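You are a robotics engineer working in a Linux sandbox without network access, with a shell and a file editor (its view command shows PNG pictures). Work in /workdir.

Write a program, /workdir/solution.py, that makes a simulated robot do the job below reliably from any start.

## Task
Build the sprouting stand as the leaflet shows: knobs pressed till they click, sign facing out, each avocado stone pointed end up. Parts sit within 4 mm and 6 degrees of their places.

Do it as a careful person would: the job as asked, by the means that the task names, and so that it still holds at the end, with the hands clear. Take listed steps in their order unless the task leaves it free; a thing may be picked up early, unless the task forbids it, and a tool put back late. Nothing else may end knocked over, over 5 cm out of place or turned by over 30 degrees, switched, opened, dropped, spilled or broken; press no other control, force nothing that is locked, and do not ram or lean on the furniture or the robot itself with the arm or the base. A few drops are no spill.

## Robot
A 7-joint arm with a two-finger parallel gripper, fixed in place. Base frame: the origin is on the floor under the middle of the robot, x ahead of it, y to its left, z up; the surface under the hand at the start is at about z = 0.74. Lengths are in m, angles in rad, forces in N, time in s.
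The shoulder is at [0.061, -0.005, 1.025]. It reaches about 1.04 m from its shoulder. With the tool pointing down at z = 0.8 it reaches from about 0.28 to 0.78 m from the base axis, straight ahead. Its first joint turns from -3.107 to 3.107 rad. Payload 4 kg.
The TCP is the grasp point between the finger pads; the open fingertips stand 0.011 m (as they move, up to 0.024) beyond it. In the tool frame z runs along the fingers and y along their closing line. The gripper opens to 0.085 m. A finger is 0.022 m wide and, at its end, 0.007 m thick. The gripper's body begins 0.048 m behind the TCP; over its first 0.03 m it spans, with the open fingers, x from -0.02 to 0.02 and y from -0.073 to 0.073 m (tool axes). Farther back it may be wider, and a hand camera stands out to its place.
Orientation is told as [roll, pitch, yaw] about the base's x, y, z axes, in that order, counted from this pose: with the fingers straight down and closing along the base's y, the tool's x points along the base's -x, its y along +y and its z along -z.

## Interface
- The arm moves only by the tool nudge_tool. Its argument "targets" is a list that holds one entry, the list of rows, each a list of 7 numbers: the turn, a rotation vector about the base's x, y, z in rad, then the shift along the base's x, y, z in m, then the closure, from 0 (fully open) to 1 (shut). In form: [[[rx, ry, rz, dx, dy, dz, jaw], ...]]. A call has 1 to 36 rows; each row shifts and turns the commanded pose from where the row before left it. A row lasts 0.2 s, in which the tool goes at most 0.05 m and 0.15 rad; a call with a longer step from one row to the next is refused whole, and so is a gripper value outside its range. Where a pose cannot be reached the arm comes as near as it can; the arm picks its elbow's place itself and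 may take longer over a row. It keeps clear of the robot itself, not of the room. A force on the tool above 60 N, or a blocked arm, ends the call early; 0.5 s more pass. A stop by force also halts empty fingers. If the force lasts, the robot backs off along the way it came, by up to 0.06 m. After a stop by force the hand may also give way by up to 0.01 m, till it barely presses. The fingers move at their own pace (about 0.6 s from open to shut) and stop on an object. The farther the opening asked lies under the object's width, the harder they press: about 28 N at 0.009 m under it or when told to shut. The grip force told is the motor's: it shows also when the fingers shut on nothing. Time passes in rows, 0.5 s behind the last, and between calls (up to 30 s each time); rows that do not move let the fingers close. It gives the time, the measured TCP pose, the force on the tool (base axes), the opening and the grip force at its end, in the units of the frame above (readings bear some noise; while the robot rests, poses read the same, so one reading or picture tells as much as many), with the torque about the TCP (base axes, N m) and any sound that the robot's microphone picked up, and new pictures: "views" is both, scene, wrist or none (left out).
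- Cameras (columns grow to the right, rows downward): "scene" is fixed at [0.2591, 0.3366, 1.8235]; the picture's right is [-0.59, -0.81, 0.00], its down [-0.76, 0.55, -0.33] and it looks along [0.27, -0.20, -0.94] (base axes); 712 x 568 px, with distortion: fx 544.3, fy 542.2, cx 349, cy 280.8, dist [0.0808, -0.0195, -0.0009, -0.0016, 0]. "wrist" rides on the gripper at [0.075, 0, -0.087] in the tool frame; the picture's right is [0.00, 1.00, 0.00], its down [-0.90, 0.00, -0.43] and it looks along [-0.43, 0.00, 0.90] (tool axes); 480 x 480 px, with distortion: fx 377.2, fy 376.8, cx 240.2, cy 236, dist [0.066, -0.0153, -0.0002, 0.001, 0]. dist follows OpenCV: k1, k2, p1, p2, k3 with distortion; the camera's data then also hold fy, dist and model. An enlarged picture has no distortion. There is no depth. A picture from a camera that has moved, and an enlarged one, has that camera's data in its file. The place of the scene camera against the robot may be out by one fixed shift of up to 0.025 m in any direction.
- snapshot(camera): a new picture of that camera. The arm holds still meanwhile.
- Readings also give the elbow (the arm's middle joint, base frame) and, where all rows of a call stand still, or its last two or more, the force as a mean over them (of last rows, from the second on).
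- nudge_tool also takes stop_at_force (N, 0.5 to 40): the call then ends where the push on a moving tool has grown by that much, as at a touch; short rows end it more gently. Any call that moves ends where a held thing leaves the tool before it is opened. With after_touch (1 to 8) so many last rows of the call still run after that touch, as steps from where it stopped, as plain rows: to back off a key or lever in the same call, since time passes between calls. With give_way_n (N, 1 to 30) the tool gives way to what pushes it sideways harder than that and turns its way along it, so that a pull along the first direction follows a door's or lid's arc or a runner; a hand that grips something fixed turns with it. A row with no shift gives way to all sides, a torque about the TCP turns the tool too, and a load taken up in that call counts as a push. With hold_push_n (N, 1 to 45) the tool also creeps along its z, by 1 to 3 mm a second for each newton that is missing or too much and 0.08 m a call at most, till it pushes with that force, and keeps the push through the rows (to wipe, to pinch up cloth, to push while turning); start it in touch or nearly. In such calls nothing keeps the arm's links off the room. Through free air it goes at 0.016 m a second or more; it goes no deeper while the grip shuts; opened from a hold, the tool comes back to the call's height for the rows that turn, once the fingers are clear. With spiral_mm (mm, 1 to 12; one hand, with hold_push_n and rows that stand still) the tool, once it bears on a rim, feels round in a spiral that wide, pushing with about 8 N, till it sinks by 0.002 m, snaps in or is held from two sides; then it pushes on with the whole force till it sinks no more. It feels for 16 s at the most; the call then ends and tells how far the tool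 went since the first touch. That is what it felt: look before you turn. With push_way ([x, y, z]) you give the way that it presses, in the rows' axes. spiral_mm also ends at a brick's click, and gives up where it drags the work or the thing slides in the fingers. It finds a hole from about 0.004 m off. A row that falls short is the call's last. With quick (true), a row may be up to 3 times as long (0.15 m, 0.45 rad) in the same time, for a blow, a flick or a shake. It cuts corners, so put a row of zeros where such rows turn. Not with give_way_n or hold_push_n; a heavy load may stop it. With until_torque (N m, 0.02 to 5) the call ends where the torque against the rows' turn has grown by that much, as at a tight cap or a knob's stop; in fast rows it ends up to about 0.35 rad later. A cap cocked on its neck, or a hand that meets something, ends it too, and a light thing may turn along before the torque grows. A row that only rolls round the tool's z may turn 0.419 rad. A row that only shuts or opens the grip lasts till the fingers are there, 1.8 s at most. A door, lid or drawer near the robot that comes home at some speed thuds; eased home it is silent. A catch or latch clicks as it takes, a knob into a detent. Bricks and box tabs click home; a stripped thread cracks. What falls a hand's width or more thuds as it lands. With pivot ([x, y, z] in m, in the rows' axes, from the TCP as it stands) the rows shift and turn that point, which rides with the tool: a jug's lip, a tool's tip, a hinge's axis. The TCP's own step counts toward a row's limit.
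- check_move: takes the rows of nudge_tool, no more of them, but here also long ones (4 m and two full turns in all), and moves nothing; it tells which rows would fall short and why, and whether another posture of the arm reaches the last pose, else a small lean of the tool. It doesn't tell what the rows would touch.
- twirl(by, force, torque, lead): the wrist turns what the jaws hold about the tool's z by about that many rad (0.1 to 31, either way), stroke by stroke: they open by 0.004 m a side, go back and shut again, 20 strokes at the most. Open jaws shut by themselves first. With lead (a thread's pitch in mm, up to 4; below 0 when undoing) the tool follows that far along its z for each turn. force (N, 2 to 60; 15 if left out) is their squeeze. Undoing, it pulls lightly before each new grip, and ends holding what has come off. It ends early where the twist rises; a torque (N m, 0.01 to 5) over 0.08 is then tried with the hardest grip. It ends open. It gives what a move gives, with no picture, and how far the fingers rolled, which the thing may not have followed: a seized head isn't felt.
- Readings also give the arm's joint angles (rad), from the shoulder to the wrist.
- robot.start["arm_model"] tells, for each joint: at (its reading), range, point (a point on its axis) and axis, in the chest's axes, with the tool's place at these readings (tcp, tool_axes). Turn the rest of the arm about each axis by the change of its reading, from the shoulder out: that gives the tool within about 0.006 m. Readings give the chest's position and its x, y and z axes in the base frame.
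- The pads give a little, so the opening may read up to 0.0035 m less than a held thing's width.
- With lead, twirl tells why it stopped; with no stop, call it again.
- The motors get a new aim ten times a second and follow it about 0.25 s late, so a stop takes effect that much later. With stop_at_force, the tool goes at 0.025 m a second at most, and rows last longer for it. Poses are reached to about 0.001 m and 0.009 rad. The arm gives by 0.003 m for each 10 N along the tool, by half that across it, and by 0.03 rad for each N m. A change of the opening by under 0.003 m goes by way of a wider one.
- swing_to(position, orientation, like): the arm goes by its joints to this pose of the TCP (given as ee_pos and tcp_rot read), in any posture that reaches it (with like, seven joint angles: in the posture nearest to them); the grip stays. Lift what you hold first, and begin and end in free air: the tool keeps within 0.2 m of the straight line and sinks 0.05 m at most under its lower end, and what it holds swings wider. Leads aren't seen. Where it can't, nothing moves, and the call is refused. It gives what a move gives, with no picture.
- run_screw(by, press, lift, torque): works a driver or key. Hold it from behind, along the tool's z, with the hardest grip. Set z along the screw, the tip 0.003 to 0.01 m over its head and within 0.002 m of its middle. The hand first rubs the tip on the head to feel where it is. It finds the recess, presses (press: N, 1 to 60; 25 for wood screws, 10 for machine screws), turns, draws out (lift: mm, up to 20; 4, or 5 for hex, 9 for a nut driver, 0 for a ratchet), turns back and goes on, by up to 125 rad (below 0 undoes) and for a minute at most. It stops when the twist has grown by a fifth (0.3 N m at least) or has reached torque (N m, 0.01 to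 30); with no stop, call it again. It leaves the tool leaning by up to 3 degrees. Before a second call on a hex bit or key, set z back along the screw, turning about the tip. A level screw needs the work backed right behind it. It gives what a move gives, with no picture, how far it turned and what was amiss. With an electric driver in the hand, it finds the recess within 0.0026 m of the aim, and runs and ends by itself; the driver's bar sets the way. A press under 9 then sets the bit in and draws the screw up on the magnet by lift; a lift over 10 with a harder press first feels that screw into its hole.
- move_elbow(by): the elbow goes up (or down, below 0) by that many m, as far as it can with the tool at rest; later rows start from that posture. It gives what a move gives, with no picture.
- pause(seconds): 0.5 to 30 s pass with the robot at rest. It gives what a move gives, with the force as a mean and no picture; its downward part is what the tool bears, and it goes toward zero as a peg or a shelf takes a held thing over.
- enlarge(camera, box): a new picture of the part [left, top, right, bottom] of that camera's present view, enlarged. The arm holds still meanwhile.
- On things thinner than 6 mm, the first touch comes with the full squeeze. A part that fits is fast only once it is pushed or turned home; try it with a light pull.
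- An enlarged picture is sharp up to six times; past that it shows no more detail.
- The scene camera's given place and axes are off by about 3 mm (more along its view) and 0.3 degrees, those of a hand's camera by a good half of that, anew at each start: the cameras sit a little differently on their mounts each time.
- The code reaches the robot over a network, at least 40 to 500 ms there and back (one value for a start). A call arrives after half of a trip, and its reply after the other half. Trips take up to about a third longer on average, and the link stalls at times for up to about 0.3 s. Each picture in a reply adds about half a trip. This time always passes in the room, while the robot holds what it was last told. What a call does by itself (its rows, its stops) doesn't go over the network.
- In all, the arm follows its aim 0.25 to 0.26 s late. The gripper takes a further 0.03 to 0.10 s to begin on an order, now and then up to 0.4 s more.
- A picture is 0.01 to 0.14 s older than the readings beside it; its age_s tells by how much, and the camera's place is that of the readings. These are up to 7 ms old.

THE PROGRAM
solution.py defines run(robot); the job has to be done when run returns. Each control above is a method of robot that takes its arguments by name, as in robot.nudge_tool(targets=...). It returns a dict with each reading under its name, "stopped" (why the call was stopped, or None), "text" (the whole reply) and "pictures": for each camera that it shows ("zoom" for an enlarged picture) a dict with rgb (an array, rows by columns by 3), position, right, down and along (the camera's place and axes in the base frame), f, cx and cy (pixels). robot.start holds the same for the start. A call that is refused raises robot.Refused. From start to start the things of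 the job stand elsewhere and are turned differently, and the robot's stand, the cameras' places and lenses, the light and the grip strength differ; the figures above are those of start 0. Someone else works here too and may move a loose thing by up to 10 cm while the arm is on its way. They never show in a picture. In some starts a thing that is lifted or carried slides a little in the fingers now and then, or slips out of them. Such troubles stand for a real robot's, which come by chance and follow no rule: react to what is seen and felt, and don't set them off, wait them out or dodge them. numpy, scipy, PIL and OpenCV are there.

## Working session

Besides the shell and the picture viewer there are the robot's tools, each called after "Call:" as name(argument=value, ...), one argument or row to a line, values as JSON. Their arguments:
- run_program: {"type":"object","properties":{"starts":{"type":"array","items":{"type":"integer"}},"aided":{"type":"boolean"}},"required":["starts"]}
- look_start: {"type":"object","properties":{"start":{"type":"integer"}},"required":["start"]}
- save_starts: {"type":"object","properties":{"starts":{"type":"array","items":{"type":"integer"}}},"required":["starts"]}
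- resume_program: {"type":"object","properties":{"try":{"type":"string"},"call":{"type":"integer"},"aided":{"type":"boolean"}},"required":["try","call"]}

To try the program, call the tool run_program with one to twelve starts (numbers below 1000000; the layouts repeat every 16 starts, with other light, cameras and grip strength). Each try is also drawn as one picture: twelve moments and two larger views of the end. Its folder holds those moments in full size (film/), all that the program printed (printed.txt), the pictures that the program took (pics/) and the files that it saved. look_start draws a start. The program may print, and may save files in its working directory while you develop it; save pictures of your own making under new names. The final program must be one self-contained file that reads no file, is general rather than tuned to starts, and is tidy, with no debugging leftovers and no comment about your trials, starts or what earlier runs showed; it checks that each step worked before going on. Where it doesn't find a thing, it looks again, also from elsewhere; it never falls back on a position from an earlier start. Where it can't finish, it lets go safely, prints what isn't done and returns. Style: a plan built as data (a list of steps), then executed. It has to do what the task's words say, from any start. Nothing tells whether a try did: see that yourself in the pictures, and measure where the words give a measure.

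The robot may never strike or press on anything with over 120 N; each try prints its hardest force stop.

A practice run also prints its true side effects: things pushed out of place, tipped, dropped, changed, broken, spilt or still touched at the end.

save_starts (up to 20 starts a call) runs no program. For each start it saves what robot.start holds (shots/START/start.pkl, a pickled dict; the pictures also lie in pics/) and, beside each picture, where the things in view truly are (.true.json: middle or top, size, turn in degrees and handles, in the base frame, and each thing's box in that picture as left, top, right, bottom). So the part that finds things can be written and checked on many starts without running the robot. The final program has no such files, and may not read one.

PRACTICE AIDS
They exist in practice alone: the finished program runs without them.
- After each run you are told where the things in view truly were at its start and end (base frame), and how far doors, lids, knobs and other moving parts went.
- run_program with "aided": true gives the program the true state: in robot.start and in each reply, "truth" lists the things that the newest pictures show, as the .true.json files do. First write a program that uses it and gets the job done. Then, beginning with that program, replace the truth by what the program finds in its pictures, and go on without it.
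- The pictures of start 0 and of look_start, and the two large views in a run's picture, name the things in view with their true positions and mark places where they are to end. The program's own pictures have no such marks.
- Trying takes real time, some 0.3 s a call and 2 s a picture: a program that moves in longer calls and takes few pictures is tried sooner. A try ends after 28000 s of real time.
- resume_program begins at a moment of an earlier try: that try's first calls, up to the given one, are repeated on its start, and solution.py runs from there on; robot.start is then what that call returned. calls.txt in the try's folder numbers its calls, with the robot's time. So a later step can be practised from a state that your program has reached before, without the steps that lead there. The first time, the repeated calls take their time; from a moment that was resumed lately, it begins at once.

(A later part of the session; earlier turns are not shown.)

```bash
cd /workdir; cat src/j_eyes.py src/k_build.py
```

```text
# ---------------------------------------------------------------- looking

KIT = {"base": 1, "deck": 1, "rack": 1, "sign": 1, "board": 2, "collar": 3, "stone": 3, "knob": 2, "beaker": 3}
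SURE = {"base": 0.38, "deck": 0.38, "rack": 0.4, "sign": 0.3, "board": 0.37, "collar": 0.3, "stone": 0.33,
        "knob": 0.38, "beaker": 0.27}
ROUNDS = [  # rings of (camera's distance from the robot, twist of the hand, bearings)
    [(0.36, 0, (-30, -5, 20, 45, 70)), (0.67, 0, (66, 50, 34, 18, 2, -14))],
    [(0.62, 50, (-22, -4, 14, 32, 50)), (0.48, -50, (78, 56, 34, 12, -10))],
]
SURVEY_HEIGHT = 0.45
RACK_SLOTS = [("sign", -50.1, -90), ("board", 1.7, 0), ("board", 51.7, 0)]


def turned_over(place):
    """The four ways in which the sign can fill this place."""
    middle = SHAPES["sign"].middle
    flips = [np.diag(signs) for signs in ((1.0, 1, 1), (-1.0, -1, 1), (1.0, -1, -1), (-1.0, 1, -1))]
    return [place @ pose(middle - flip @ middle, flip) for flip in flips]


def lettering(sign, views, others):
    """How much chalk the pictures show where this sign has its word: 1 plenty, -1 none, 0 not in sight."""
    band = apply(sign.place, np.mgrid[-30:31:1.0, -2.1:-2, 40:48:1.0].reshape(3, -1).T * MM)
    board = apply(sign.place, np.mgrid[-36:37:4.0, -2.1:-2, 20:56:4.0].reshape(3, -1).T * MM)
    total = weight = 0.0
    for view in views:
        facing = unit(sign.middle - view.eye[:3, 3]) @ sign.place[:3, 1]
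        seen = [points[unhidden(points, view, others)] for points in (band, board)]
        if facing > 0.25 and min(len(seen[0]) / len(band), len(seen[1]) / len(board)) > 0.3:
            chalk, ground = (view.logs[..., 2][view.cells(view.project(points))] for points in seen)
            total += facing * np.clip((chalk.mean() - np.percentile(ground, 20) - 0.25) / 0.15, -1, 1)
            weight += facing
    return total / (weight + 0.1)


class Eyes:
    """Keeps the world up to date with what the wrist camera shows."""

    def __init__(self, robot, arm, world, pilot):
        self.robot, self.arm, self.world, self.pilot = robot, arm, world, pilot
        self.camera = Camera()
        self.mirages = []

    def snap(self):
        return View(self.camera, self.robot.snapshot(camera="wrist")["pictures"]["wrist"], self.arm.tool, self.arm.opening)

    def tool_for(self, eye, axes):
        return pose(eye - axes @ self.camera.mount[:3, 3], axes)

    def look_over_table(self, rings):
        poses = [self.tool_for([self.arm.shoulder[0], 0, self.world.table + SURVEY_HEIGHT]
                               + about_z(bearing * DEG) @ [radius, 0, 0], tool_axes((180 + bearing + twist) * DEG, 34 * DEG))
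                 for radius, twist, bearings in rings for bearing in bearings]
        self.arm.jaw, views = 0.0, []
        if self.world.gaps is None:
            self.arm.swing(poses[0])
        for tool in poses:
            if views or self.world.gaps is None:
                self.arm.go(*self.arm.sweep(self.arm.aim, tool), step=0.048, rest=2)
            else:
                self.pilot.travel(tool)
            views.append(self.snap())
        return views

    def look_around(self, part, count, slants=(30, 45), distance=0.27):
        """Pictures of the part from well-spread directions."""
        options, body, skyline = [], self.pilot.body(), self.pilot.skyline()
        for yaw, slant, side in product(range(0, 360, 15), slants, (-1, 1)):
            axes = tool_axes(yaw * DEG, (17 + side * slant) * DEG)
            sight = axes @ self.camera.mount[:3, :3] @ unit([0, -0.15, 1])
            for away in (distance, distance + 0.07):
                tool = self.tool_for(part.middle - away * sight, axes)
                if np.isfinite(self.arm.strain(tool)) and self.world.headroom(tool, body, skyline) > 0:
                    seen = in_sight(apply(part.place, part.shape.inside), tool @ self.camera.mount, self.world.but(part))
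                    facing = sight @ part.place[:3, 1] if part.kind == "sign" else 0
                    cost = self.arm.strain(tool) + 8 * away - 3 * seen.mean() - 2 * facing
                    options.append((cost, tool, unit(sight[:2])))
                    break
        views, taken = [], []
        for _ in range(count if options else 0):
            _, tool, way = min(options, key=lambda option: option[0] + 0.02 * len(self.arm.sweep(self.arm.aim, option[1]))
                               + sum(2.5 * (option[2] @ old) ** 2 + option[2] @ old for old in taken))
            self.pilot.travel(tool)
            views.append(self.snap())
            taken.append(way)
        return views

    def get_bearings(self):
        """Finds the base, and calibrates the camera on it; returns the pictures."""
        world, views = self.world, []
        for rings in ROUNDS:
            views += self.look_over_table(rings)
            self.camera.balance(views)
            world.area = table_area(views, world.table)
            world.map_clutter(views)
            found = search("base", views, world.table, [], 0, world.area)
            if found and found[0][0] > 0.6 * SURE["base"]:
                base = found[0][1]
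                views += self.look_around(base, 5, (10, 30), 0.2)
                world.parts = [calibrate(self.camera, base, views)]
                world.table = world.base.place[2, 3]
                return views
        raise Trouble("did not find the base")

    def survey(self, views=None, hints=()):
        """Checks the known parts, finds the others and maps the clutter. Hints are parts that may be there."""
        world, first = self.world, views is not None
        views = views or self.look_over_table(ROUNDS[0])
        if not first:
            self.review(views)
        for rings in (None, *ROUNDS[1:]):
            views = views + (self.look_over_table(rings) if rings else [])
            world.map_clutter(views)
            for kind in KIT:
                self.find(kind, views, first, hints)
            if not any(self.missing(kind) for kind in KIT if kind != "rack"):
                break
        world.map_clutter(views)

    def review(self, views):
        """Forgets the parts that are no longer where they were."""
        world = self.world
        self.relocate(world.base, views)
        for part in world.but(world.base):
            fitted = part if part.step else fit(part, views, ON_TABLE, world.but(part))
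            least = (0 if part.shape.clear else 0.3) if part.step else 0.75
            if max(support(fitted, views, world.but(part), unseen=1), 0) >= least * SURE[part.kind]:
                part.place = fitted.place
            else:
                world.parts.remove(part)

    def in_rack(self):
        """The parts that the rack's slots may hold."""
        return [Part(kind, rack.place @ pose(np.array([x, 0, 5]) * MM, about_z(yaw * DEG)))
                for rack in self.world.of("rack") for kind, x, yaw in RACK_SLOTS]

    def missing(self, kind):
        return KIT[kind] - len(self.world.of(kind))

    def find(self, kind, views, as_laid_out, hints):
        """Adds the missing parts of this kind; doubtful ones only after a closer look."""
        world = self.world
        for tiers in [(0,)] if kind == "rack" else [(0,), (1,), (2,)] if as_laid_out else [(0, 1), (2,)]:
            if not self.missing(kind):
                return
            found = [result for tier in tiers for result in search(kind, views, world.table, world.parts, tier, world.area)]
            for hint in (*hints, *self.in_rack()):
                if hint.kind == kind and 0 in tiers:
                    hint = fit(hint, views, ON_TABLE, world.parts)
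                    found.append((support(hint, views, world.parts) + 0.05, hint))
            plain, examined = as_laid_out and tiers == (0,), 0
            for share, part in sorted(found, key=lambda result: -result[0]):
                if not self.missing(kind) or share < 0.5 * SURE[kind] or examined > KIT[kind] + 1:
                    break
                if any(overlap(part, other) for other in world.parts + self.mirages):
                    continue
                if kind == "rack" or plain and kind != "sign" and share > SURE[kind]:
                    world.parts.append(part)
                else:
                    self.examine(part, plain)
                    examined += 1

    def examine(self, guess, plain):
        """Looks closely at a guess, and adds the part that is there, if there is one."""
        world, kind = self.world, guess.kind
        views = self.look_around(guess, 2 if plain else 3)
        fitted = fit(guess, views, ON_TABLE if plain and kind != "deck" else LOOSE, world.parts)
        found = [(belief(fitted, views, world.parts), fitted)]
        for tier in range(0 if plain and found[0][0] > SURE[kind] else 3):
            found += [(share - 0.02 * tier, part) for share, part in
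                      search(kind, views, world.table, world.parts, tier, guess.middle[:2] + [[-0.035], [0.035]])]
        share, part = max(found, key=lambda result: result[0])
        if share < SURE[kind]:
            self.mirages.append(guess)
            return
        if kind == "sign":
            self.read_sign(part, views)
        world.parts.append(part)

    def read_sign(self, sign, views):
        """Turns the sign's frame to where the pictures show its lettering; returns how clearly they do."""
        others = self.world.but(sign)
        readings = [(lettering(Part("sign", place), views, others), place) for place in turned_over(sign.place)]
        reading, sign.place = max(readings, key=lambda option: option[0] + 0.1 * option[1][2, 2])
        return reading

    def relocate(self, part, views, others=()):
        """Fits a loose part, or the base with all that is seated on it; returns whether the pictures bear it out."""
        world, kind = self.world, part.kind
        riders = world.seated if kind == "base" else []
        others = [*world.but(part, *riders), *others]
        motions = freedom((5, 5, 2), (2, 2, 4)) if kind == "deck" else UPRIGHT if kind == "stone" else ON_TABLE

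        def weigh(guess):
            fitted = fit(guess, views, motions, others, (8, 5, 3, 2, 1.5), carried(riders, part, guess))
            return support(fitted, views, others + carried(riders, part, fitted)), fitted

        share, best = weigh(part)
        if share < SURE[kind]:
            for _, guess in search(kind, views, world.table, others, 0, part.middle[:2] + [[-0.13], [0.13]])[:2]:
                ways = [guess.place @ pose(rotation=about_z(yaw)) for yaw in (0, np.pi)]
                rival = weigh(Part(kind, max(ways, key=lambda place: place[:3, 0] @ part.place[:3, 0])))
                if rival[0] > max(share + 0.1, 0.9 * SURE[kind]):
                    share, best = rival
        if share > 0.7 * SURE[kind]:
            for rider, moved in zip(riders, carried(riders, part, best)):
                rider.place = moved.place
            part.place = best.place
        return share > 0.7 * SURE[kind]

    def confirm(self, part):
        """Measures the part from where the hand is, or else from higher up; returns the picture."""
        for rise in (0, 0.08, 0.1):
            if rise:
                self.arm.go(self.arm.within_reach(raised(self.arm.aim, rise)), rest=2)
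            view = self.snap()
            if self.relocate(part, [view], self.measure_load(view)):
                return view
        raise Trouble(f"the {part.kind} is not where it was")

    def measure_load(self, view):
        """Finds how the load lies between the pads; returns it, if there is one, as a part in the room."""
        load = self.pilot.load
        if load is None:
            return []
        closing = view.tool[:3, 1]
        axes = np.c_[np.cross(closing, way_out(view.tool)), closing, way_out(view.tool)]
        before = Part(load.kind, view.tool @ load.place)
        fits = [fit(before, [view], freedom((0.5, 0.3, 0.7), (0.1, 0.2, 0.1), axes), (), (4, 3, 2))]
        fits += [fit(Part(load.kind, shifted(before.place, axes[:, 2] * slide * MM)), [view],
                     freedom((2, 0.3, 3), (0.1, 0.3 if load.kind == "stone" else 1, 0.1), axes), (), (10, 6, 4, 2.5))
                 for slide in (0, -4, 4, -8)]
        held = max(fits, key=lambda part: support(part, [view]) + 0.08 * (part is fits[0]))
        load.place = inverse(view.tool) @ held.place
        return [held]


# ---------------------------------------------------------------- the job

@dataclass(frozen=True)
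class Step:
    """A part of this kind goes to the seat (mm in the base's frame), entry mm deep into or onto another."""
    name: str
    kind: str
    seat: tuple
    entry: float
    onto: str


ENDS, HOLES = {"left": -120, "right": 120}, {"middle": 0, "left": -72, "right": 72}
PLAN = [
    *(Step(f"{side} end board", "board", (x, 8, 12), 18, "base") for side, x in ENDS.items()),
    Step("sign", "sign", (0, -41.4, 12), 18, "base"),
    Step("deck", "deck", (0, 8, 82), 20, "board"),
    *(Step(f"{side} knob", "knob", (x, 8, 90), 12, "board") for side, x in ENDS.items()),
    *(Step(f"{side} beaker", "beaker", (x, 8, 30), 60, "deck") for side, x in HOLES.items()),
    *(Step(f"{side} collar", "collar", (x, 8, 114), 8, "beaker") for side, x in HOLES.items()),
    *(Step(f"{side} stone", "stone", (x, 8, 118), 14, "collar") for side, x in HOLES.items()),
]
MOST_OFF, MOST_TILT = 3.2 * MM, 4 * DEG
MOST_ATTEMPTS = 9
FEELERS = [(0, 0), (0, 0), (1.5, 0), (-1.5, 0), (0, 1.5), (0, -1.5)]


class Builder:
    def __init__(self, robot):
        self.robot = robot
        self.arm, self.world = Arm(robot), World()
        self.pilot, self.planner = Pilot(self.arm, self.world), Planner(self.arm, self.world)
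        self.eyes = Eyes(robot, self.arm, self.world, self.pilot)
        self.move = None

    def seat(self, step):
        return self.world.base.place @ pose(np.array(step.seat) * MM)

    def sits(self, part, step):
        """Whether the part is in this step's seat, within the tolerances."""
        seat = Part(step.kind, self.seat(step))
        twist = min(length(turn_of(place[:3, :3].T @ part.place[:3, :3])) for place in alike(step.kind, seat.place))
        return (length(part.middle - seat.middle) < MOST_OFF
                and (angle_between(part.axis, UP) if part.shape.round else twist) < MOST_TILT)

    def open_steps(self):
        return [step for step in PLAN if not any(part.step is step for part in self.world.parts)]

    def execute(self):
        """Works on the first open step till none is left and a last look agrees."""
        self.eyes.survey(self.eyes.get_bearings())
        attempts, in_doubt = dict.fromkeys([*PLAN, None], 0), False
        while True:
            step = next(iter(self.open_steps()), None)
            attempts[step] += 1
            if attempts[step] > MOST_ATTEMPTS:
                raise Trouble("too many attempts")
            try:
                if in_doubt:
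                    self.free_hand()
                    self.eyes.survey(hints=[Part(open_step.kind, self.seat(open_step)) for open_step in self.open_steps()])
                    in_doubt = False
                elif step:
                    self.work_on(step)
                elif self.look_over_stand():
                    return
            except (Trouble, self.robot.Refused) as trouble:
                print(f"{step.name if step else 'last look'}: {trouble}")
                in_doubt = True

    def work_on(self, step):
        seat = Part(step.kind, self.seat(step))
        loose = [part for part in self.world.of(step.kind) if not part.step]
        loose = [part for part in loose if overlap(part, seat)] or loose
        if self.eyes.missing(step.kind):
            raise Trouble(f"a {step.kind} is nowhere to be seen")
        part, clicks = loose[0], self.arm.clicks
        if not self.sits(part, step):
            self.move, direct = self.planner.to_seat(loose, seat.place)
            part = self.move.part
            if not self.pick_up(self.move):
                return
            clicks = self.arm.clicks
            if not direct:
                return self.set_down(self.move.goal)
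            self.insert(step, inverse(self.world.base.place) @ self.move.goal)
        if step.kind == "knob" and self.arm.clicks == clicks:
            self.press(part)
        self.inspect(part, step)

    def hover(self, tool, part):
        """The pose over this grasp of the part from which the camera has it in view and the fingers are clear of it."""
        tips = apply(tool, [0, 0, fingertip(self.arm.opening)])[2] - PAD_HALF_WIDTH * abs(tool[2, 0])
        return self.arm.within_reach(shifted(tool, way_out(tool) * max(part.top + 0.025 - tips, 0.05)))

    def pick_up(self, move):
        """Grasps the part and lifts it; False if it turns out to have moved, so that the move needs planning anew."""
        arm, part = self.arm, move.part
        planned, spin = Part(part.kind, part.place), inverse(part.place) @ move.start
        arm.jaw = 1 - move.grip.opening(SPARE_BEFORE) / FULL_OPENING
        self.pilot.travel(self.hover(move.start @ move.hold, part))
        over = arm.aim
        self.eyes.confirm(part)
        if np.abs(part.hull - planned.hull).max() > 8 * MM or arm.aim is not over:
            return False
        move.start = part.place @ spin
        grasp = move.start @ move.hold
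        over = self.hover(grasp, part)
        near = shifted(over, -0.018 * way_out(grasp))
        arm.go(near, step=0.02, rest=1)
        arm.trim(near, 0.7 * MM)
        if arm.move(grasp, step=0.005, stop_at_force=5) and length(arm.tool[:3, 3] - grasp[:3, 3]) > 3 * MM:
            arm.go(over, step=0.02)
            raise Trouble(f"the fingers met something on their way down to the {part.kind}")
        arm.trim(grasp, 0.8 * MM)
        arm.set_opening(move.grip.opening(SQUEEZE))
        if not -5 * MM < arm.opening - move.grip.width * MM < 3 * MM or arm.opening < 1.5 * MM:
            arm.set_opening(move.grip.opening(SPARE_BEFORE))
            arm.go(over, step=0.02)
            raise Trouble(f"the fingers did not close on the {part.kind} as they should")
        arm.holding = max(arm.opening - 7 * MM, arm.opening / 2)
        self.world.parts.remove(part)
        self.pilot.load = Part(part.kind, shifted(inverse(move.hold), apply(inverse(arm.tool), grasp[:3, 3]) * [1, 0, 1]))
        arm.go(raised(grasp, 0.025), step=0.012)
        return True

    def aim_at(self, step, goal, view):
        """The goal, shifted to suit how the parts that are to hold this one sit in their own play."""
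        shifts, held = [], Part(step.kind, view.tool @ self.pilot.load.place)
        for part in self.world.of(step.onto):
            if part.step and length((part.middle - goal[:3, 3])[:2]) < max(part.shape.size[0], held.shape.size[0]) / 2:
                part.place = fit(part, [view], freedom((1, 1, 0.3), (0.1, 0.1, 0.3)), [*self.world.but(part), held],
                                 (3, 2, 1.5)).place
                shifts.append((part.place - self.seat(part.step))[:3, 3] * [1, 1, 0])
        return shifted(goal, np.mean(shifts, axis=0)) if shifts else goal

    def insert(self, step, goal_on_base):
        """Takes the load to its seat, lowers it till it bears there, and lets go."""
        arm, load, entry = self.arm, self.pilot.load, step.entry * MM
        self.pilot.travel(raised(self.world.base.place @ goal_on_base @ inverse(load.place), entry + 0.02))
        for feeler in FEELERS:
            view = self.eyes.confirm(self.world.base)
            put = self.aim_at(step, self.world.base.place @ goal_on_base, view) @ inverse(load.place)
            put = shifted(put, about_z(heading(put)) @ [*feeler, 0] * MM)
            over, ready, clicks = raised(put, entry + 0.02), raised(put, entry + 0.004), arm.clicks
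            if length((over - arm.aim)[:3, 3]) > 0.02:
                self.pilot.travel(over)
                continue
            arm.go(ready, step=0.005, rest=1, stop_at_force=6)
            arm.trim(ready)
            for push in (3,) if step.kind == "stone" else (6, 12, 20) if step.kind == "knob" else (6, 12):
                arm.move(raised(put, -0.006), step=0.0005 * min(push, 6), stop_at_force=push)
                short = arm.tool[2, 3] - put[2, 3]
                if arm.clicks > clicks if step.kind == "knob" else short < 2.5 * MM:
                    break
                if short > entry - 1.5 * MM and push > 6:
                    break
            if short < 0.55 * entry:
                return self.let_go(raised(arm.tool @ load.place, -short))
            arm.go(over, step=0.015, rest=2)
        raise Trouble("it does not go in")

    def set_down(self, goal):
        """Puts the load on the table, or back where it came from."""
        arm, load = self.arm, self.pilot.load
        self.pilot.travel(raised(goal @ inverse(load.place), 0.035))
        self.eyes.measure_load(self.eyes.snap())
        put = goal @ inverse(load.place)
        arm.go(raised(put, 0.025), step=0.012, rest=1)
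        arm.trim(raised(put, 0.025))
        arm.move(raised(put, -0.006), step=0.0025, stop_at_force=3)
        self.let_go(raised(arm.tool @ load.place, put[2, 3] - arm.tool[2, 3]))

    def let_go(self, place):
        arm, move = self.arm, self.move
        move.part.place = place
        self.world.parts.append(move.part)
        arm.holding = self.pilot.load = None
        arm.set_opening(move.grip.opening(SPARE_AFTER))
        arm.go(self.hover(arm.tool, move.part), step=0.02, rest=2)

    def press(self, knob):
        """Presses on the knob with the shut fingers till it clicks or goes no further."""
        arm, clicks = self.arm, self.arm.clicks
        tips = apply(knob.place, [0, 0, knob.shape.size[2]])
        tools = [pose(tips - fingertip(0) * axes[:, 2], axes) for axes in
                 (tool_axes(yaw * DEG, lean * DEG) for yaw in range(0, 360, 15) for lean in (-20, -10, 0, 10, 20))]
        tool = min(tools, key=lambda tool: self.planner.awkwardness(tool) + self.planner.crowding(tool, 0, knob))
        self.pilot.travel(raised(tool, 0.03))
        arm.set_opening(0)
        for push in (12, 25):
            arm.move(raised(tool, -0.015), step=0.003, stop_at_force=push)
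            if arm.clicks > clicks:
                break
        arm.go(raised(tool, 0.05), step=0.02)
        arm.set_opening(0.05, rest=2)

    def inspect(self, part, step, views=None):
        """Measures a part that should be seated, and counts its step as done if it is."""
        others, closely = self.world.but(part), part.kind in ("stone", "sign")
        views = views or (self.eyes.look_around(part, 2, (45, 55), 0.24) if closely else [self.eyes.snap()])
        motions = freedom((2, 2, 2), (8, 8, 0.1)) if part.kind == "stone" else freedom((2, 2, 1), (0.5, 0.5, 1))
        part.place = fit(part, views, motions, others).place
        if support(part, views, others) < 0.5 * SURE[part.kind]:
            self.world.parts.remove(part)
            raise Trouble(f"the {part.kind} is not in its seat")
        if part.kind == "sign":
            self.eyes.read_sign(part, views)
        part.step = step if self.sits(part, step) else None

    def look_over_stand(self):
        """A last look at what lies on top; returns whether all is in its place."""
        views = self.eyes.look_around(self.world.of("deck")[0], 3, (45, 55), 0.3)
        self.eyes.review(views)
        for stone in self.world.of("stone"):
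            self.inspect(stone, stone.step, views)
        return not self.open_steps()

    def free_hand(self):
        """Puts back what the hand still holds, and rises clear of everything."""
        arm = self.arm
        if arm.holding:
            self.set_down(self.move.start)
        self.pilot.load = None
        arm.aim = arm.tool.copy()
        arm.move(arm.within_reach(raised(arm.tool, np.clip(self.world.table + 0.25 - arm.tool[2, 3], 0.005, 0.15))), step=0.025)
        arm.set_opening(FULL_OPENING)


def run(robot):
    builder = Builder(robot)
    try:
        builder.execute()
    except (Trouble, robot.Refused) as trouble:
        print(f"Giving up: {trouble}")
    try:
        builder.free_hand()
    except (Trouble, robot.Refused) as trouble:
        print(f"Could not clear the hand: {trouble}")
    undone = [step.name for step in builder.open_steps()]
    print("Not done: " + ", ".join(undone) if undone else "The stand is built.")
```

```bash
cd /workdir; cat dev/mk.sh dev/trace.py dev/spy.py dev/rep.py dev/sub.py dev/calls.py; cat dev/lib.py; ls runs
```

```text
#!/bin/bash
cd /workdir
if [ "$1" = final ]; then cat src/*.py > solution.py; else cat src/*.py dev/trace.py "$@" dev/spy.py > solution.py; fi
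python -m py_compile solution.py && wc -l solution.py

# ---- dev tracing
import time as _t, copy as _copy
NOTES=[]
np.set_printoptions(precision=1,suppress=True,linewidth=170)
def _short(x):
    if isinstance(x,Part): return f"{x.kind}({x.middle[0]*1e3:.1f},{x.middle[1]*1e3:.1f},{x.middle[2]*1e3:.1f} y{heading(x.place)/DEG:.1f} t{angle_between(x.axis,UP)/DEG:.1f})"
    if isinstance(x,Step): return x.name
    if isinstance(x,Move): return f"Move({x.cost:.1f} {_short(x.part)} w{x.grip.width} lean{np.arctan2(-x.hold[2,0]*0+x.hold[2,0],-x.hold[2,2])/DEG:.0f})" if x.part else 'None'
    if isinstance(x,View): return f"v{x.n}"
    if isinstance(x,(list,tuple)): return '['+' '.join(_short(y) for y in x[:3])+('..' if len(x)>3 else '')+']'
    if isinstance(x,np.ndarray): return str(x[:3,3]*1e3) if x.shape==(4,4) else '#'
    if isinstance(x,float): return f'{x:.2f}'
    return str(x)[:20]
def _wrap(owner,name,after=False,state=False):
    f=getattr(owner,name) if not isinstance(owner,dict) else owner[name]
    def g(*a,**k):
        args=a if isinstance(owner,dict) else a[1:]
        txt=' '.join(_short(x) for x in args); t0=_t.process_time()
        if state: NOTES.append((name,len(SPY.log)-1,_state(a[0]),txt))
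        if not after: print(name,txt)
        r=f(*a,**k)
        if after: print(' ',name,txt,'->',_short(r),' '.join(_short(x) for x in args[:1] if isinstance(x,Part) and _short(x) not in txt),f'{_t.process_time()-t0:.1f}s')
        return r
    if isinstance(owner,dict): owner[name]=g
    else: setattr(owner,name,g)
def _state(o):
    w=o.world; e=getattr(o,'eyes',o); ld=e.pilot.load
    return dict(parts=[(p.kind,p.place.copy(),PLAN.index(p.step) if p.step else None) for p in w.parts],mount=e.camera.mount.copy(),grey=e.camera.grey,table=w.table,area=w.area,load=ld and (ld.kind,ld.place.copy()))
_snap=Eyes.snap
def _snap2(s):
    v=_snap(s); v.n=len(SPY.log)-1; return v
Eyes.snap=_snap2
for _n in ('work_on','pick_up','insert','set_down','press','look_over_stand','free_hand'): _wrap(Builder,_n,state=True)
for _n in ('inspect','aim_at'): _wrap(Builder,_n,True,True)
for _n in ('survey','examine','review'): _wrap(Eyes,_n,state=True)
for _n in ('relocate','read_sign'): _wrap(Eyes,_n,True,True)
_ml=Eyes.measure_load
def _ml2(s,v):
    if s.pilot.load is None: return []
    NOTES.append(('measure_load',len(SPY.log)-1,_state(s),''))
    b=Part(s.pilot.load.kind,v.tool@s.pilot.load.place); _depth[0]+=1; r=_ml(s,v); _depth[0]-=1
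    print('  load',_short(r[0]),'shift',v.tool[:3,:3].T@(r[0].middle-b.middle)*1e3,'turn',v.tool[:3,:3].T@turn_of(r[0].place@inverse(b.place))/DEG,'support %.2f'%_b(r[0],[v])); return r
Eyes.measure_load=_ml2
_b=support; _depth=[0]
def support(p,v,o=(),unseen=0.0):
    r=_b(p,v,o,unseen)
    if not _depth[0]: print('   support',_short(p),_short(float(r)))
    return r
_s=search
def search(kind,views,table,others,tier=0,area=WORK_AREA):
    _depth[0]+=1; t0=_t.process_time()
    try: r=_s(kind,views,table,others,tier,area)
    finally: _depth[0]-=1
    print('   search',kind,tier,' '.join(f'{s:.2f}@{p.middle[0]*1e3:.0f},{p.middle[1]*1e3:.0f},{p.middle[2]*1e3:.0f}t{angle_between(p.axis,UP)/DEG:.0f}' for s,p in r[:5]),f'{_t.process_time()-t0:.1f}s'); return r


# ================================================================ development harness
import pickle as _pickle, sys as _sys, io as _io, time as _time, traceback as _tb
class _Spy:
    def __init__(s, robot, hide):
        s.r = robot; s.hide = hide; s.Refused = robot.Refused; s.log = []; s.out = []
        s.start = s.keep('start', {}, robot.start)
    def keep(s, name, kw, r):
        e = {k: v for k, v in r.items() if k not in ('pictures', 'text')}
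        e['call'] = name; e['kw'] = kw; e['cpu'] = _time.process_time()
        e['pictures'] = {k: {a: b for a, b in v.items() if a != 'rgb'} for k, v in (r.get('pictures') or {}).items()}
        e['text'] = '\n'.join(l for l in r['text'].split('\n') if not l.startswith('truth'))
        s.log.append(e); s.truth = r.get('truth')
        return {k: v for k, v in r.items() if not (s.hide and k == 'truth')}
    def __getattr__(s, name):
        def f(**kw):
            try: r = getattr(s.r, name)(**kw)
            except s.Refused as e:
                s.log.append(dict(call=name, kw=kw, refused=str(e), pictures={})); raise
            return s.keep(name, kw, r)
        return f
_inner = run
def run(robot):
    global print, SPY
    spy = SPY = _Spy(robot, globals().get('HIDE', True))
    import builtins
    def print(*a, **k):
        b = _io.StringIO(); builtins.print(*a, file=b, **k); spy.out.append((len(spy.log) - 1, b.getvalue()))
    try: _inner(spy)
    except Exception: print(_tb.format_exc())
    finally:
        _pickle.dump(dict(log=spy.log, out=spy.out, notes=globals().get('NOTES')), open('log.pkl', 'wb'))
        open('out.txt', 'w').write(''.join(f'[{n}] {t}' for n, t in spy.out))
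        builtins.print(spy.out[-1][1][-200:] if spy.out else '')
# condensed report: python rep.py '014*' [-v]
from lib import *
import re
def report(d,verbose):
    r=Run(d.split('/')[-1]); L=r.log; lines=[]
    seq=[]; 
    for n,t in r.out:
        t=t.rstrip()
        if t.startswith('work_on'): seq.append([t[8:],n,''])
        elif not seq: 
            if t.startswith('examine') and not t.startswith('examine sign'): lines.append(f'[{n}] {t[:70]}')
        elif t.startswith('pick_up'): m=re.search(r'Move\(([\d.]+).* w([\d.]+) lean(\S+)\)',t); seq[-1][2]+=f' {m[1]}/{m[3]}'
        elif t.startswith('  aim_at'): seq[-1][2]+='.'
        elif t.startswith('set_down'): seq[-1][2]+=' DOWN'
        elif t.startswith('press'): seq[-1][2]+=' PRESS'
        elif t.startswith('  load'):
            m=re.search(r'shift \[(.*?)\] turn \[(.*?)\] support (\S+)',t); sh=np.array(m[1].split(),float); tu=np.array(m[2].split(),float)
            if length(sh)>1.5 or length(tu)>1 or float(m[3])<.2: seq[-1][2]+=f' SLID{sh}{tu[1]}s{m[3]}'
        elif t.startswith('  inspect stone'): seq[-1][2]+=' t'+re.findall(r' t([\d.]+)\)',t)[-1]
        elif t.startswith('examine'): seq[-1][2]+=' EX'
        elif not t.startswith((' ','insert','free_hand','survey','review','look_over','The stand')): seq[-1][2]+=f' <<[{n}] {t[:110] if not t.startswith("Trace") else t[-400:]}>>'
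    print('==',d[-14:].split('/')[-1],'t%.0f'%max(e.get('clock',0) for e in L),'cpu%.0f'%max(e.get('cpu',0) for e in L),*lines)
    names=[s[0] for s in seq]
    print('  '+' | '.join(f"{s[0].split()[0][0] if ' ' in s[0] else ''}{s[0].split()[-1][:3]}[{s[1]}]{s[2]}" for s in seq if verbose or names.count(s[0])>1 or re.search(r'[A-Z<]|\.\.',s[2])))
    last={}
    for e in L:
        for t in e.get('truth') or []: 
            k=t['name'].split()[-1]; c=np.array(t['centre'])
            if k=='base': B=tpose(t)
            else: last[(k,round(c[0]*1e3),round(c[1]*1e3),len(last))]=t
    if last:
        o=''
        for st in PLAN:
            seat=Part(st.kind,B@pose(np.array(st.seat)*MM)); c=[t for (k,*_),t in last.items() if k==st.kind and length(seat.middle-t['centre'])<.015]
            if c:
                e=length(seat.middle-c[-1]['centre'])*1e3
                if e>2.5 or c[-1]['tilt']>1 : o+=f" {st.name}:{e:.1f}mm/{c[-1]['tilt']}deg"
            else: o+=f' {st.name[:12]}:MISSING'
        print('  truth:',o[:200])
if __name__=='__main__':
    for d in sorted(glob.glob('/workdir/runs/'+sys.argv[1])):
        if os.path.exists(d+'/log.pkl'): report(d,'-v' in sys.argv)
def sub(path, old, new, count=1):
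    path='/workdir/'+path; s=open(path).read(); assert old in s,(path,old); open(path,'w').write(s.replace(old,new,count))
import sys,pickle,glob,numpy as np
np.set_printoptions(precision=1,suppress=True,linewidth=200)
def show(d,a,b,kind=None):
    L=pickle.load(open(glob.glob(d)[-1]+'/log.pkl','rb')); out={}
    for n,t in L['out']: out.setdefault(n,[]).append(t.strip()[:150])
    ee=None
    for n,e in enumerate(L['log']):
        if 'ee_pos' in e: ee=np.array(e['ee_pos'])
        if a<=n<=b:
            kw={k:v for k,v in e['kw'].items() if k!='targets'}
            s=f"{n} {e['call'][:5]}"+(f"{len(e['kw']['targets'][0])}" if 'targets' in e['kw'] else '')+(' '+','.join(f'{k[:5]}={v}' for k,v in kw.items()) if e['call']=='nudge_tool' and kw else '')
            if 'ee_pos' in e: s+=f" t{e['clock']:.0f} {ee*1e3} F{np.array(e['wrist_force'])} w{e['grip_width']*1e3:.1f} {(e['stopped'] or '')[8:52]} {e.get('heard','')}"
            if 'refused' in e: s+=' REFUSED '+e['refused'][:100]
            if kind and e.get('truth'):
                c=[t for t in e['truth'] if t['name'].endswith(kind)]
                if c:
                    t=min(c,key=lambda t:np.linalg.norm(t['centre']-ee)); s+=f" | {(np.array(t['centre'])*1e3).round().astype(int)} y{t['yaw']:.0f} t{t['tilt']}"
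            print(s)
            if not kind:
                for t in out.get(n,[]): print('     >',t)
if __name__=='__main__': show('runs/'+sys.argv[1],int(sys.argv[2]),int(sys.argv[3]),sys.argv[4] if len(sys.argv)>4 else None)
import glob,pickle,sys,os,time
_src=''.join(open(f).read() for f in sorted(glob.glob('/workdir/src/*.py')))
open('/workdir/dev/_all.py','w').write(_src) if not os.path.exists('/workdir/dev/_all.py') or open('/workdir/dev/_all.py').read()!=_src else None
sys.path.insert(0,'/workdir/dev')
from _all import *
import _all
from mont import mont
np.set_printoptions(precision=2,suppress=True,linewidth=170)
class Run:
    def __init__(s,pat):
        s.d=sorted(glob.glob('/workdir/runs/'+pat))[-1]; L=pickle.load(open(s.d+'/log.pkl','rb'))
        s.log,s.notes,s.out=L['log'],L['notes'],L['out']; s.camera=Camera(); s.cache={}
        s.files=dict(zip([n for n,e in enumerate(s.log) if n and e['pictures']],[f for f in sorted(glob.glob(s.d+'/pics/*.png'),key=lambda f:int(f.split('/')[-1].split('_')[0])) if '/000_' not in f]))
    def state(s,n):
        while 'ee_pos' not in s.log[n]: n-=1
        e=s.log[n]; return pose(e['ee_pos'],Rotation.from_euler('xyz',e['tcp_rot']).as_matrix()@FINGERS_DOWN),e['grip_width']
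    def picture(s,n):
        k,p=list(s.log[n]['pictures'].items())[-1]
        return dict(p,rgb=cv2.imread(s.files[n])[...,::-1].copy())
    def view(s,n):
        if n not in s.cache: s.cache[n]=View(s.camera,s.picture(n),*s.state(n)); s.cache[n].n=n
        return s.cache[n]
    def tagged(s,tag): return [n for t,n in s.notes if t==tag]
    def truth(s,ns,kind):
        res=[]
        for n in np.atleast_1d(ns):
            for t in s.log[n].get('truth') or []:
                if t['name'].endswith(kind) and all(length(np.array(t['centre'])-r['centre'])>.01 for r in res): res.append(t)
        return res
def tpose(t): return pose([*t['centre'][:2],t['centre'][2]-t['size'][2]/2],about_z(t['yaw']*DEG))
def draw(view,items,box=None,scale=3,mask=False,gain=1):
    """items: (kind,pose)"""
    im=np.clip(view.rgb[...,::-1]*gain,0,255).astype(np.uint8).copy()
    if mask: im[~view.free]=im[~view.free]//2+np.array([80,0,80],np.uint8)
    P=[]
    for k,T in items:
        sh=SHAPES[k] if isinstance(k,str) else k
        p,_=sh.edges(apply(inverse(T),view.eye[:3,3]),view.pixel_size(T[:3,3])*4); P.append(view.project(apply(T,p)))
    if box is None:
        u=P[0]; c=(u.min(0)+u.max(0))/2; h=max(np.ptp(u,axis=0).max()/2*1.25,25); box=(c[0]-h,c[1]-h,c[0]+h,c[1]+h); scale=scale*80/h
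    M=np.array([[scale,0,-box[0]*scale],[0,scale,-box[1]*scale]],float)
    o=cv2.warpAffine(im,M,(int(round((box[2]-box[0])*scale)),int(round((box[3]-box[1])*scale))),flags=cv2.INTER_CUBIC)
    for u in P:
        for x,y in u@M[:,:2].T+M[:,2]:
            if abs(x)<1e4 and abs(y)<1e4: cv2.circle(o,(int(x*8),int(y*8)),8,(255,0,255),-1,cv2.LINE_AA,3)
    cv2.putText(o,str(getattr(view,'n','')),(3,14),0,.5,(0,255,255),1)
    return o
RUNS=['010_start%d'%n for n in range(16,28)]
def calibrated(pat):
    r=Run(pat); ns=r.tagged('survey')+r.tagged('cal'); r.camera.balance([r.view(n) for n in r.tagged('survey')])
    r.base=calibrate(r.camera,Part('base',tpose(r.truth(ns,'base')[0])),[r.view(n) for n in ns]); return r
def true_world(r,clutter=True):
    ns=r.tagged('survey'); V=[r.view(n) for n in ns]; w=World(); w.table=r.base.place[2,3]; w.area=table_area(V,w.table)
    w.parts=[r.base]+[Part(k,tpose(t)) for k in SHAPES if k not in('base','rack') for t in r.truth([0]+ns,k)]
    b=min(w.of('board'),key=lambda p:p.middle[0]); T=b.place@pose([-.0017,0,-.005]); w.parts.append(Part('rack',T))
    d=w.of('deck')[0]; d.place=search('deck',V,w.table,[],0,np.array([d.middle[:2]-.02,d.middle[:2]+.02]))[0][1].place
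    if clutter: w.map_clutter(V+[r.view(n) for n in r.tagged('cal')])
    return w
def show_map(w,s=2):
    c=cv2.applyColorMap((np.sqrt(w.clutter/.3).clip(0,1)*255).astype(np.uint8),cv2.COLORMAP_JET); c[w.clutter==0]=40; c[w.heights(w.parts)>0]=255
    return cv2.resize(c[::-1,::-1],None,fx=s,fy=s,interpolation=0)
class FakeRobot:
    def __init__(s,start): s.start=start
def restore(r,n,name=None):
    """Builder with the state of the last note at or before call n"""
    note=[x for x in r.notes if x[1]<=n and (name is None or x[0]==name)][-1]; st=note[2]
    b=Builder(FakeRobot(r.log[0])); w=b.world; w.table,w.area=st['table'],st['area']
    w.parts=[Part(k,p.copy(),None if i is None else PLAN[i]) for k,p,i in st['parts']]
    r.camera.mount,r.camera.grey=st['mount'].copy(),st['grey']; b.eyes.camera=r.camera
    b.pilot.load=st['load'] and Part(st['load'][0],st['load'][1].copy())
    b.arm.tool,b.arm.opening=r.state(note[1]); b.arm.aim=b.arm.tool.copy()
    return b
def shots(r,a=0,b=1e9): return [n for n in r.files if a<=n<=b]
def nearest_truth(r,n,part):
    for m in range(n,max(n-3,-1),-1):
        c=[t for t in r.log[m].get('truth') or [] if t['name'].endswith(part.kind)]
        if c: return min(c,key=lambda t:length(part.middle-t['centre']))
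002_start0
003_start14
004_start14
005_start14
006_start13
007_start14
008_start14
009_start14
009_start15
009_start2
009_start30
010_start16
010_start17
010_start18
010_start19
010_start20
010_start21
010_start22
010_start23
010_start24
010_start25
010_start26
010_start27
011_start19
012_start28
013_start28
014_start28
014_start29
014_start31
014_start32
```

View /workdir/start0/pics/000_scene.png

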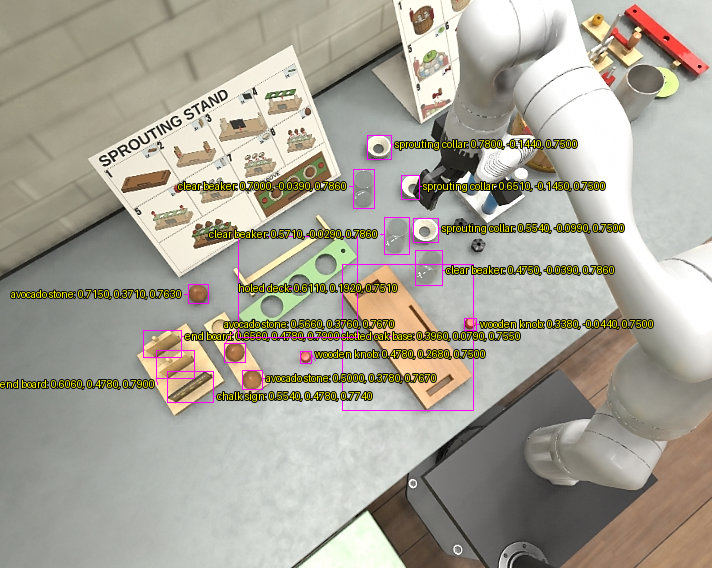

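```bash
cd /workdir/dev; export OMP_NUM_THREADS=1 OPENBLAS_NUM_THREADS=1; python rep.py '014*' -v; grep -n -A200 'work_on middle stone' ../runs/014_start29/out.txt | grep -v 'support\b.*support' | head -70 | cut -c1-200
```

```text
== 014_start28 t744 cpu103
  lboa[38] 0.2/-5 SLID[-1.  -0.3  1.1]-0.1s0.60. | rboa[58] 0.3/-10. | sig[81] 0.0/0.. | dec[111] 0.3/0. | lkno[132] 0.6/-5. | rkno[150] 0.8/-5. | mbea[168] 0.1/0. | lbea[187] 0.1/0. | rbea[208] 0.1/0. | mcol[229] 0.0/0. | lcol[247] 0.0/0. | rcol[267] 0.7/20. | msto[285] 1.8/0. t2.2 | lsto[308] 2.0/0. t2.5 | rsto[332] 2.7/20. t0.6 t2.5 t1.3 t2.1 | rkno[362] <<[362] right knob: a knob is nowhere to be seen>> EX | rkno[392] PRESS t1.3 t1.5 t2.0
  truth: 
== 014_start29 t1184 cpu236 [44] examine beaker(380.4,-149.1,786.2 y-0.0 t0.0) True
  lboa[48] 0.1/-5. SLID[-1.1 -0.   1.3]-0.5s0.42. | rboa[75] 0.3/-10. | sig[98] 0.0/0. | dec[125] 4.7/0. | lkno[141] 0.5/0 <<[153] left knob: the fingers did not close on the knob as they should>> EX | lkno[183] 0.5/0. | rkno[200] 2.2/-20 SLID[-2.2  0.3  2.5]0.2s0.51. | mbea[221] 0.1/0. | lbea[245] 0.1/0. | rbea[268] 0.1/0 | rbea[276] 0.1/0. | mcol[296] 0.0/0. | lcol[316] 0.0/0. | rcol[336] 0.2/10. | msto[356] 1.7/0. t1.7 | msto[377] 2.0/0. t3.8 | msto[396] 2.1/0. t3.8 | msto[422] 2.1/0. t4.0 | msto[444] 2.1/0. t4.3 | msto[472] 2.0/0. t3.6 | lsto[496] 1.9/0. t3.6 | rsto[518] 1.9/0. t2.2 t4.0 t1.3 t2.3
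  truth:  middle stone:1.4mm/4deg
== 014_start32 t609 cpu112
  lboa[49] 0.6/-15...... <<[101] left end board: it does not go in>> DOWN | lboa[135] 0.7/-15 SLID[0.  0.6 7.2]1.0s0.58. | rboa[153] 0.8/-20.... | sig[197] <<[197] sign: found no way to take hold of it>> | sig[221] <<[221] sign: found no way to take hold of it>> | sig[245] <<[245] sign: found no way to take hold of it>> | sig[269] <<[269] sign: found no way to take hold of it>> | sig[293] <<[293] sign: found no way to take hold of it>> <<[293] Giving up: too many attempts>> <<[295] Not done: sign, deck, left knob, right knob, middle beaker, left beaker, right beaker, middle collar, left col>>
  truth:  sign:MISSING deck:MISSING left knob:MISSING right knob:MISSING middle beake:MISSING left beaker:MISSING right beaker:MISSING middle colla:MISSING left collar:MISSING right collar:MISSING middle stone
215:[356] work_on middle stone
216-[356] pick_up Move(1.7 stone(434.0,357.4,767.3 y-0.0 t0.0) w38 lean0)
217-[359]    support stone(433.0,356.9,767.0 y-0.0 t0.0) 0.70
218-[359]   relocate stone(434.0,357.4,767.3 y-0.0 t0.0) [v359] [] -> True stone(433.0,356.9,767.0 y-0.0 t0.0) 0.0s
219-[364] insert middle stone [  0.   8. 118.]
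220-[367]   load stone(481.1,124.5,914.6 y-138.1 t0.5) shift [-0.5  0.  -0.3] turn [-0.  0.  0.] support 0.64
221-[367]    support base(480.0,119.3,754.8 y-32.9 t0.6) 0.44
222-[367]   relocate base(479.1,119.2,754.7 y-33.1 t0.5) [v367] [stone(481.1,124.5,914.6 y-138.1 t0.5)] -> True base(480.0,119.3,754.8 y-32.9 t0.6) 0.5s
223-[367]   aim_at middle stone [483.5 125.3 857.8] v367 -> [485.4 127.5 857.8]  0.0s
224-[377]    support stone(486.0,128.3,881.0 y-137.7 t1.7) 0.58
225-[377]   inspect stone(485.5,127.8,880.8 y-137.7 t0.5) middle stone -> None stone(486.0,128.3,881.0 y-137.7 t1.7) 0.7s
226:[377] work_on middle stone
227-[377] pick_up Move(2.0 stone(486.0,128.3,881.0 y-137.7 t1.7) w38 lean0)
228-[380]    support stone(485.8,127.9,881.4 y-137.8 t1.7) 0.47
229-[380]   relocate stone(486.0,128.3,881.0 y-137.7 t1.7) [v380] [] -> True stone(485.8,127.9,881.4 y-137.8 t1.7) 0.0s
230-[384] insert middle stone [  0.   8. 118.]
231-[387]   load stone(483.5,125.4,913.5 y-108.1 t0.7) shift [-0.6  0.1  0. ] turn [-0. -0. -0.] support 0.64
232-[387]    support base(479.8,119.7,754.6 y-32.9 t0.5) 0.39
233-[387]   relocate base(480.0,119.3,754.8 y-32.9 t0.6) [v387] [stone(483.5,125.4,913.5 y-108.1 t0.7)] -> True base(479.8,119.7,754.6 y-32.9 t0.5) 0.5s
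234-[387]   aim_at middle stone [483.4 125.8 857.6] v387 -> [486.6 128.  857.6]  0.0s
235-[396]    support stone(486.0,128.0,881.3 y-108.0 t3.8) 0.59
236-[396]   inspect stone(486.5,127.3,880.6 y-108.1 t0.7) middle stone -> None stone(486.0,128.0,881.3 y-108.0 t3.8) 0.7s
237:[396] work_on middle stone
238-[396] pick_up Move(2.1 stone(486.0,128.0,881.3 y-108.0 t3.8) w38 lean0)
239-[399]    support stone(485.5,127.6,881.5 y-108.2 t3.8) 0.48
240-[399]   relocate stone(486.0,128.0,881.3 y-108.0 t3.8) [v399] [] -> True stone(485.5,127.6,881.5 y-108.2 t3.8) 0.0s
241-[406] insert middle stone [  0.   8. 118.]
242-[409]   load stone(483.3,124.9,915.6 y-92.9 t0.6) shift [-0.3  0.2 -0.2] turn [-0.  0. -0.] support 0.64
243-[409]    support base(479.9,119.8,754.5 y-32.9 t0.6) 0.46
244-[409]   relocate base(479.8,119.7,754.6 y-32.9 t0.5) [v409] [stone(483.3,124.9,915.6 y-92.9 t0.6)] -> True base(479.9,119.8,754.5 y-32.9 t0.6) 0.5s
245-[409]   aim_at middle stone [483.4 125.9 857.6] v409 -> [486.4 128.3 857.6]  0.0s
246-[422]    support stone(486.0,127.9,881.2 y-92.8 t3.8) 0.57
247-[422]   inspect stone(486.0,127.8,880.6 y-92.9 t0.6) middle stone -> None stone(486.0,127.9,881.2 y-92.8 t3.8) 0.6s
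248:[422] work_on middle stone
249-[422] pick_up Move(2.1 stone(486.0,127.9,881.2 y-92.8 t3.8) w38 lean0)
250-[425]    support stone(485.4,127.5,880.7 y-93.0 t3.8) 0.45
251-[425]   relocate stone(486.0,127.9,881.2 y-92.8 t3.8) [v425] [] -> True stone(485.4,127.5,880.7 y-93.0 t3.8) 0.1s
252-[431] insert middle stone [  0.   8. 118.]
253-[434]   load stone(483.9,124.8,913.7 y-108.1 t0.6) shift [-0.2 -0.   0.8] turn [-0. -0. -0.] support 0.59
254-[434]    support base(480.1,119.5,754.6 y-32.9 t0.6) 0.45
255-[434]   relocate base(479.9,119.8,754.5 y-32.9 t0.6) [v434] [stone(483.9,124.8,913.7 y-108.1 t0.6)] -> True base(480.1,119.5,754.6 y-32.9 t0.6) 0.5s
256-[434]   aim_at middle stone [483.6 125.7 857.7] v434 -> [486.  128.  857.7]  0.0s
257-[444]    support stone(486.0,128.4,881.3 y-108.1 t4.0) 0.56
258-[444]   inspect stone(486.3,127.5,880.7 y-108.1 t0.6) middle stone -> None stone(486.0,128.4,881.3 y-108.1 t4.0) 0.7s
259:[444] work_on middle stone
260-[444] pick_up Move(2.1 stone(486.0,128.4,881.3 y-108.1 t4.0) w38 lean0)
261-[447]    support stone(485.4,128.2,881.9 y-108.2 t4.0) 0.44
262-[447]   relocate stone(486.0,128.4,881.3 y-108.1 t4.0) [v447] [] -> True stone(485.4,128.2,881.9 y-108.2 t4.0) 0.1s
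263-[456] insert middle stone [  0.   8. 118.]
264-[459]   load stone(483.4,124.0,915.4 y-108.1 t0.5) shift [-0.3  0.1  0.1] turn [-0. -0. -0.] support 0.56
265-[459]    support base(480.0,119.5,754.6 y-32.8 t0.5) 0.42
266-[459]   relocate base(480.1,119.5,754.6 y-32.9 t0.6) [v459] [stone(483.4,124.0,915.4 y-108.1 t0.5)] -> True base(480.0,119.5,754.6 y-32.8 t0.5) 0.5s
267-[459]   aim_at middle stone [483.6 125.7 857.7] v459 -> [486.  127.3 857.7]  0.0s
268-[472]    support stone(485.6,128.2,881.4 y-107.8 t4.3) 0.55
269-[472]   inspect stone(485.6,127.9,880.6 y-107.9 t0.6) middle stone -> None stone(485.6,128.2,881.4 y-107.8 t4.3) 0.6s
270:[472] work_on middle stone
271-[472] pick_up Move(2.0 stone(485.6,128.2,881.4 y-107.8 t4.3) w38 lean0)
272-[475]    support stone(485.6,127.4,881.4 y-107.9 t4.3) 0.43
273-[475]   relocate stone(485.6,128.2,881.4 y-107.8 t4.3) [v475] [] -> True stone(485.6,127.4,881.4 y-107.9 t4.3) 0.0s
274-[480] insert middle stone [  0.   8. 118.]
275-[483]   load stone(483.3,126.7,915.5 y87.3 t0.5) shift [-0.5  0.5 -0. ] turn [-0. -0. -0.] support 0.55
276-[483]    support base(479.0,119.3,754.5 y-33.0 t0.5) 0.45
277-[483]   relocate base(480.0,119.5,754.6 y-32.8 t0.5) [v483] [stone(483.3,126.7,915.5 y87.3 t0.5)] -> True base(479.0,119.3,754.5 y-33.0 t0.5) 0.5s
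278-[483]   aim_at middle stone [482.7 125.3 857.6] v483 -> [485.3 126.9 857.6]  0.0s
279-[496]    support stone(484.8,126.9,881.0 y87.2 t3.6) 0.50
280-[496]   inspect stone(485.1,127.6,880.6 y87.3 t0.5) middle stone -> None stone(484.8,126.9,881.0 y87.2 t3.6) 0.7s
281-[496] work_on left stone
282-[496] pick_up Move(1.9 stone(665.5,304.1,764.0 y0.0 t0.0) w38 lean0)
283-[499]    support stone(664.5,303.0,762.4 y0.0 t0.0) 0.74
284-[499]   relocate stone(665.5,304.1,764.0 y0.0 t0.0) [v499] [] -> True stone(664.5,303.0,762.4 y0.0 t0.0) 0.0s
```

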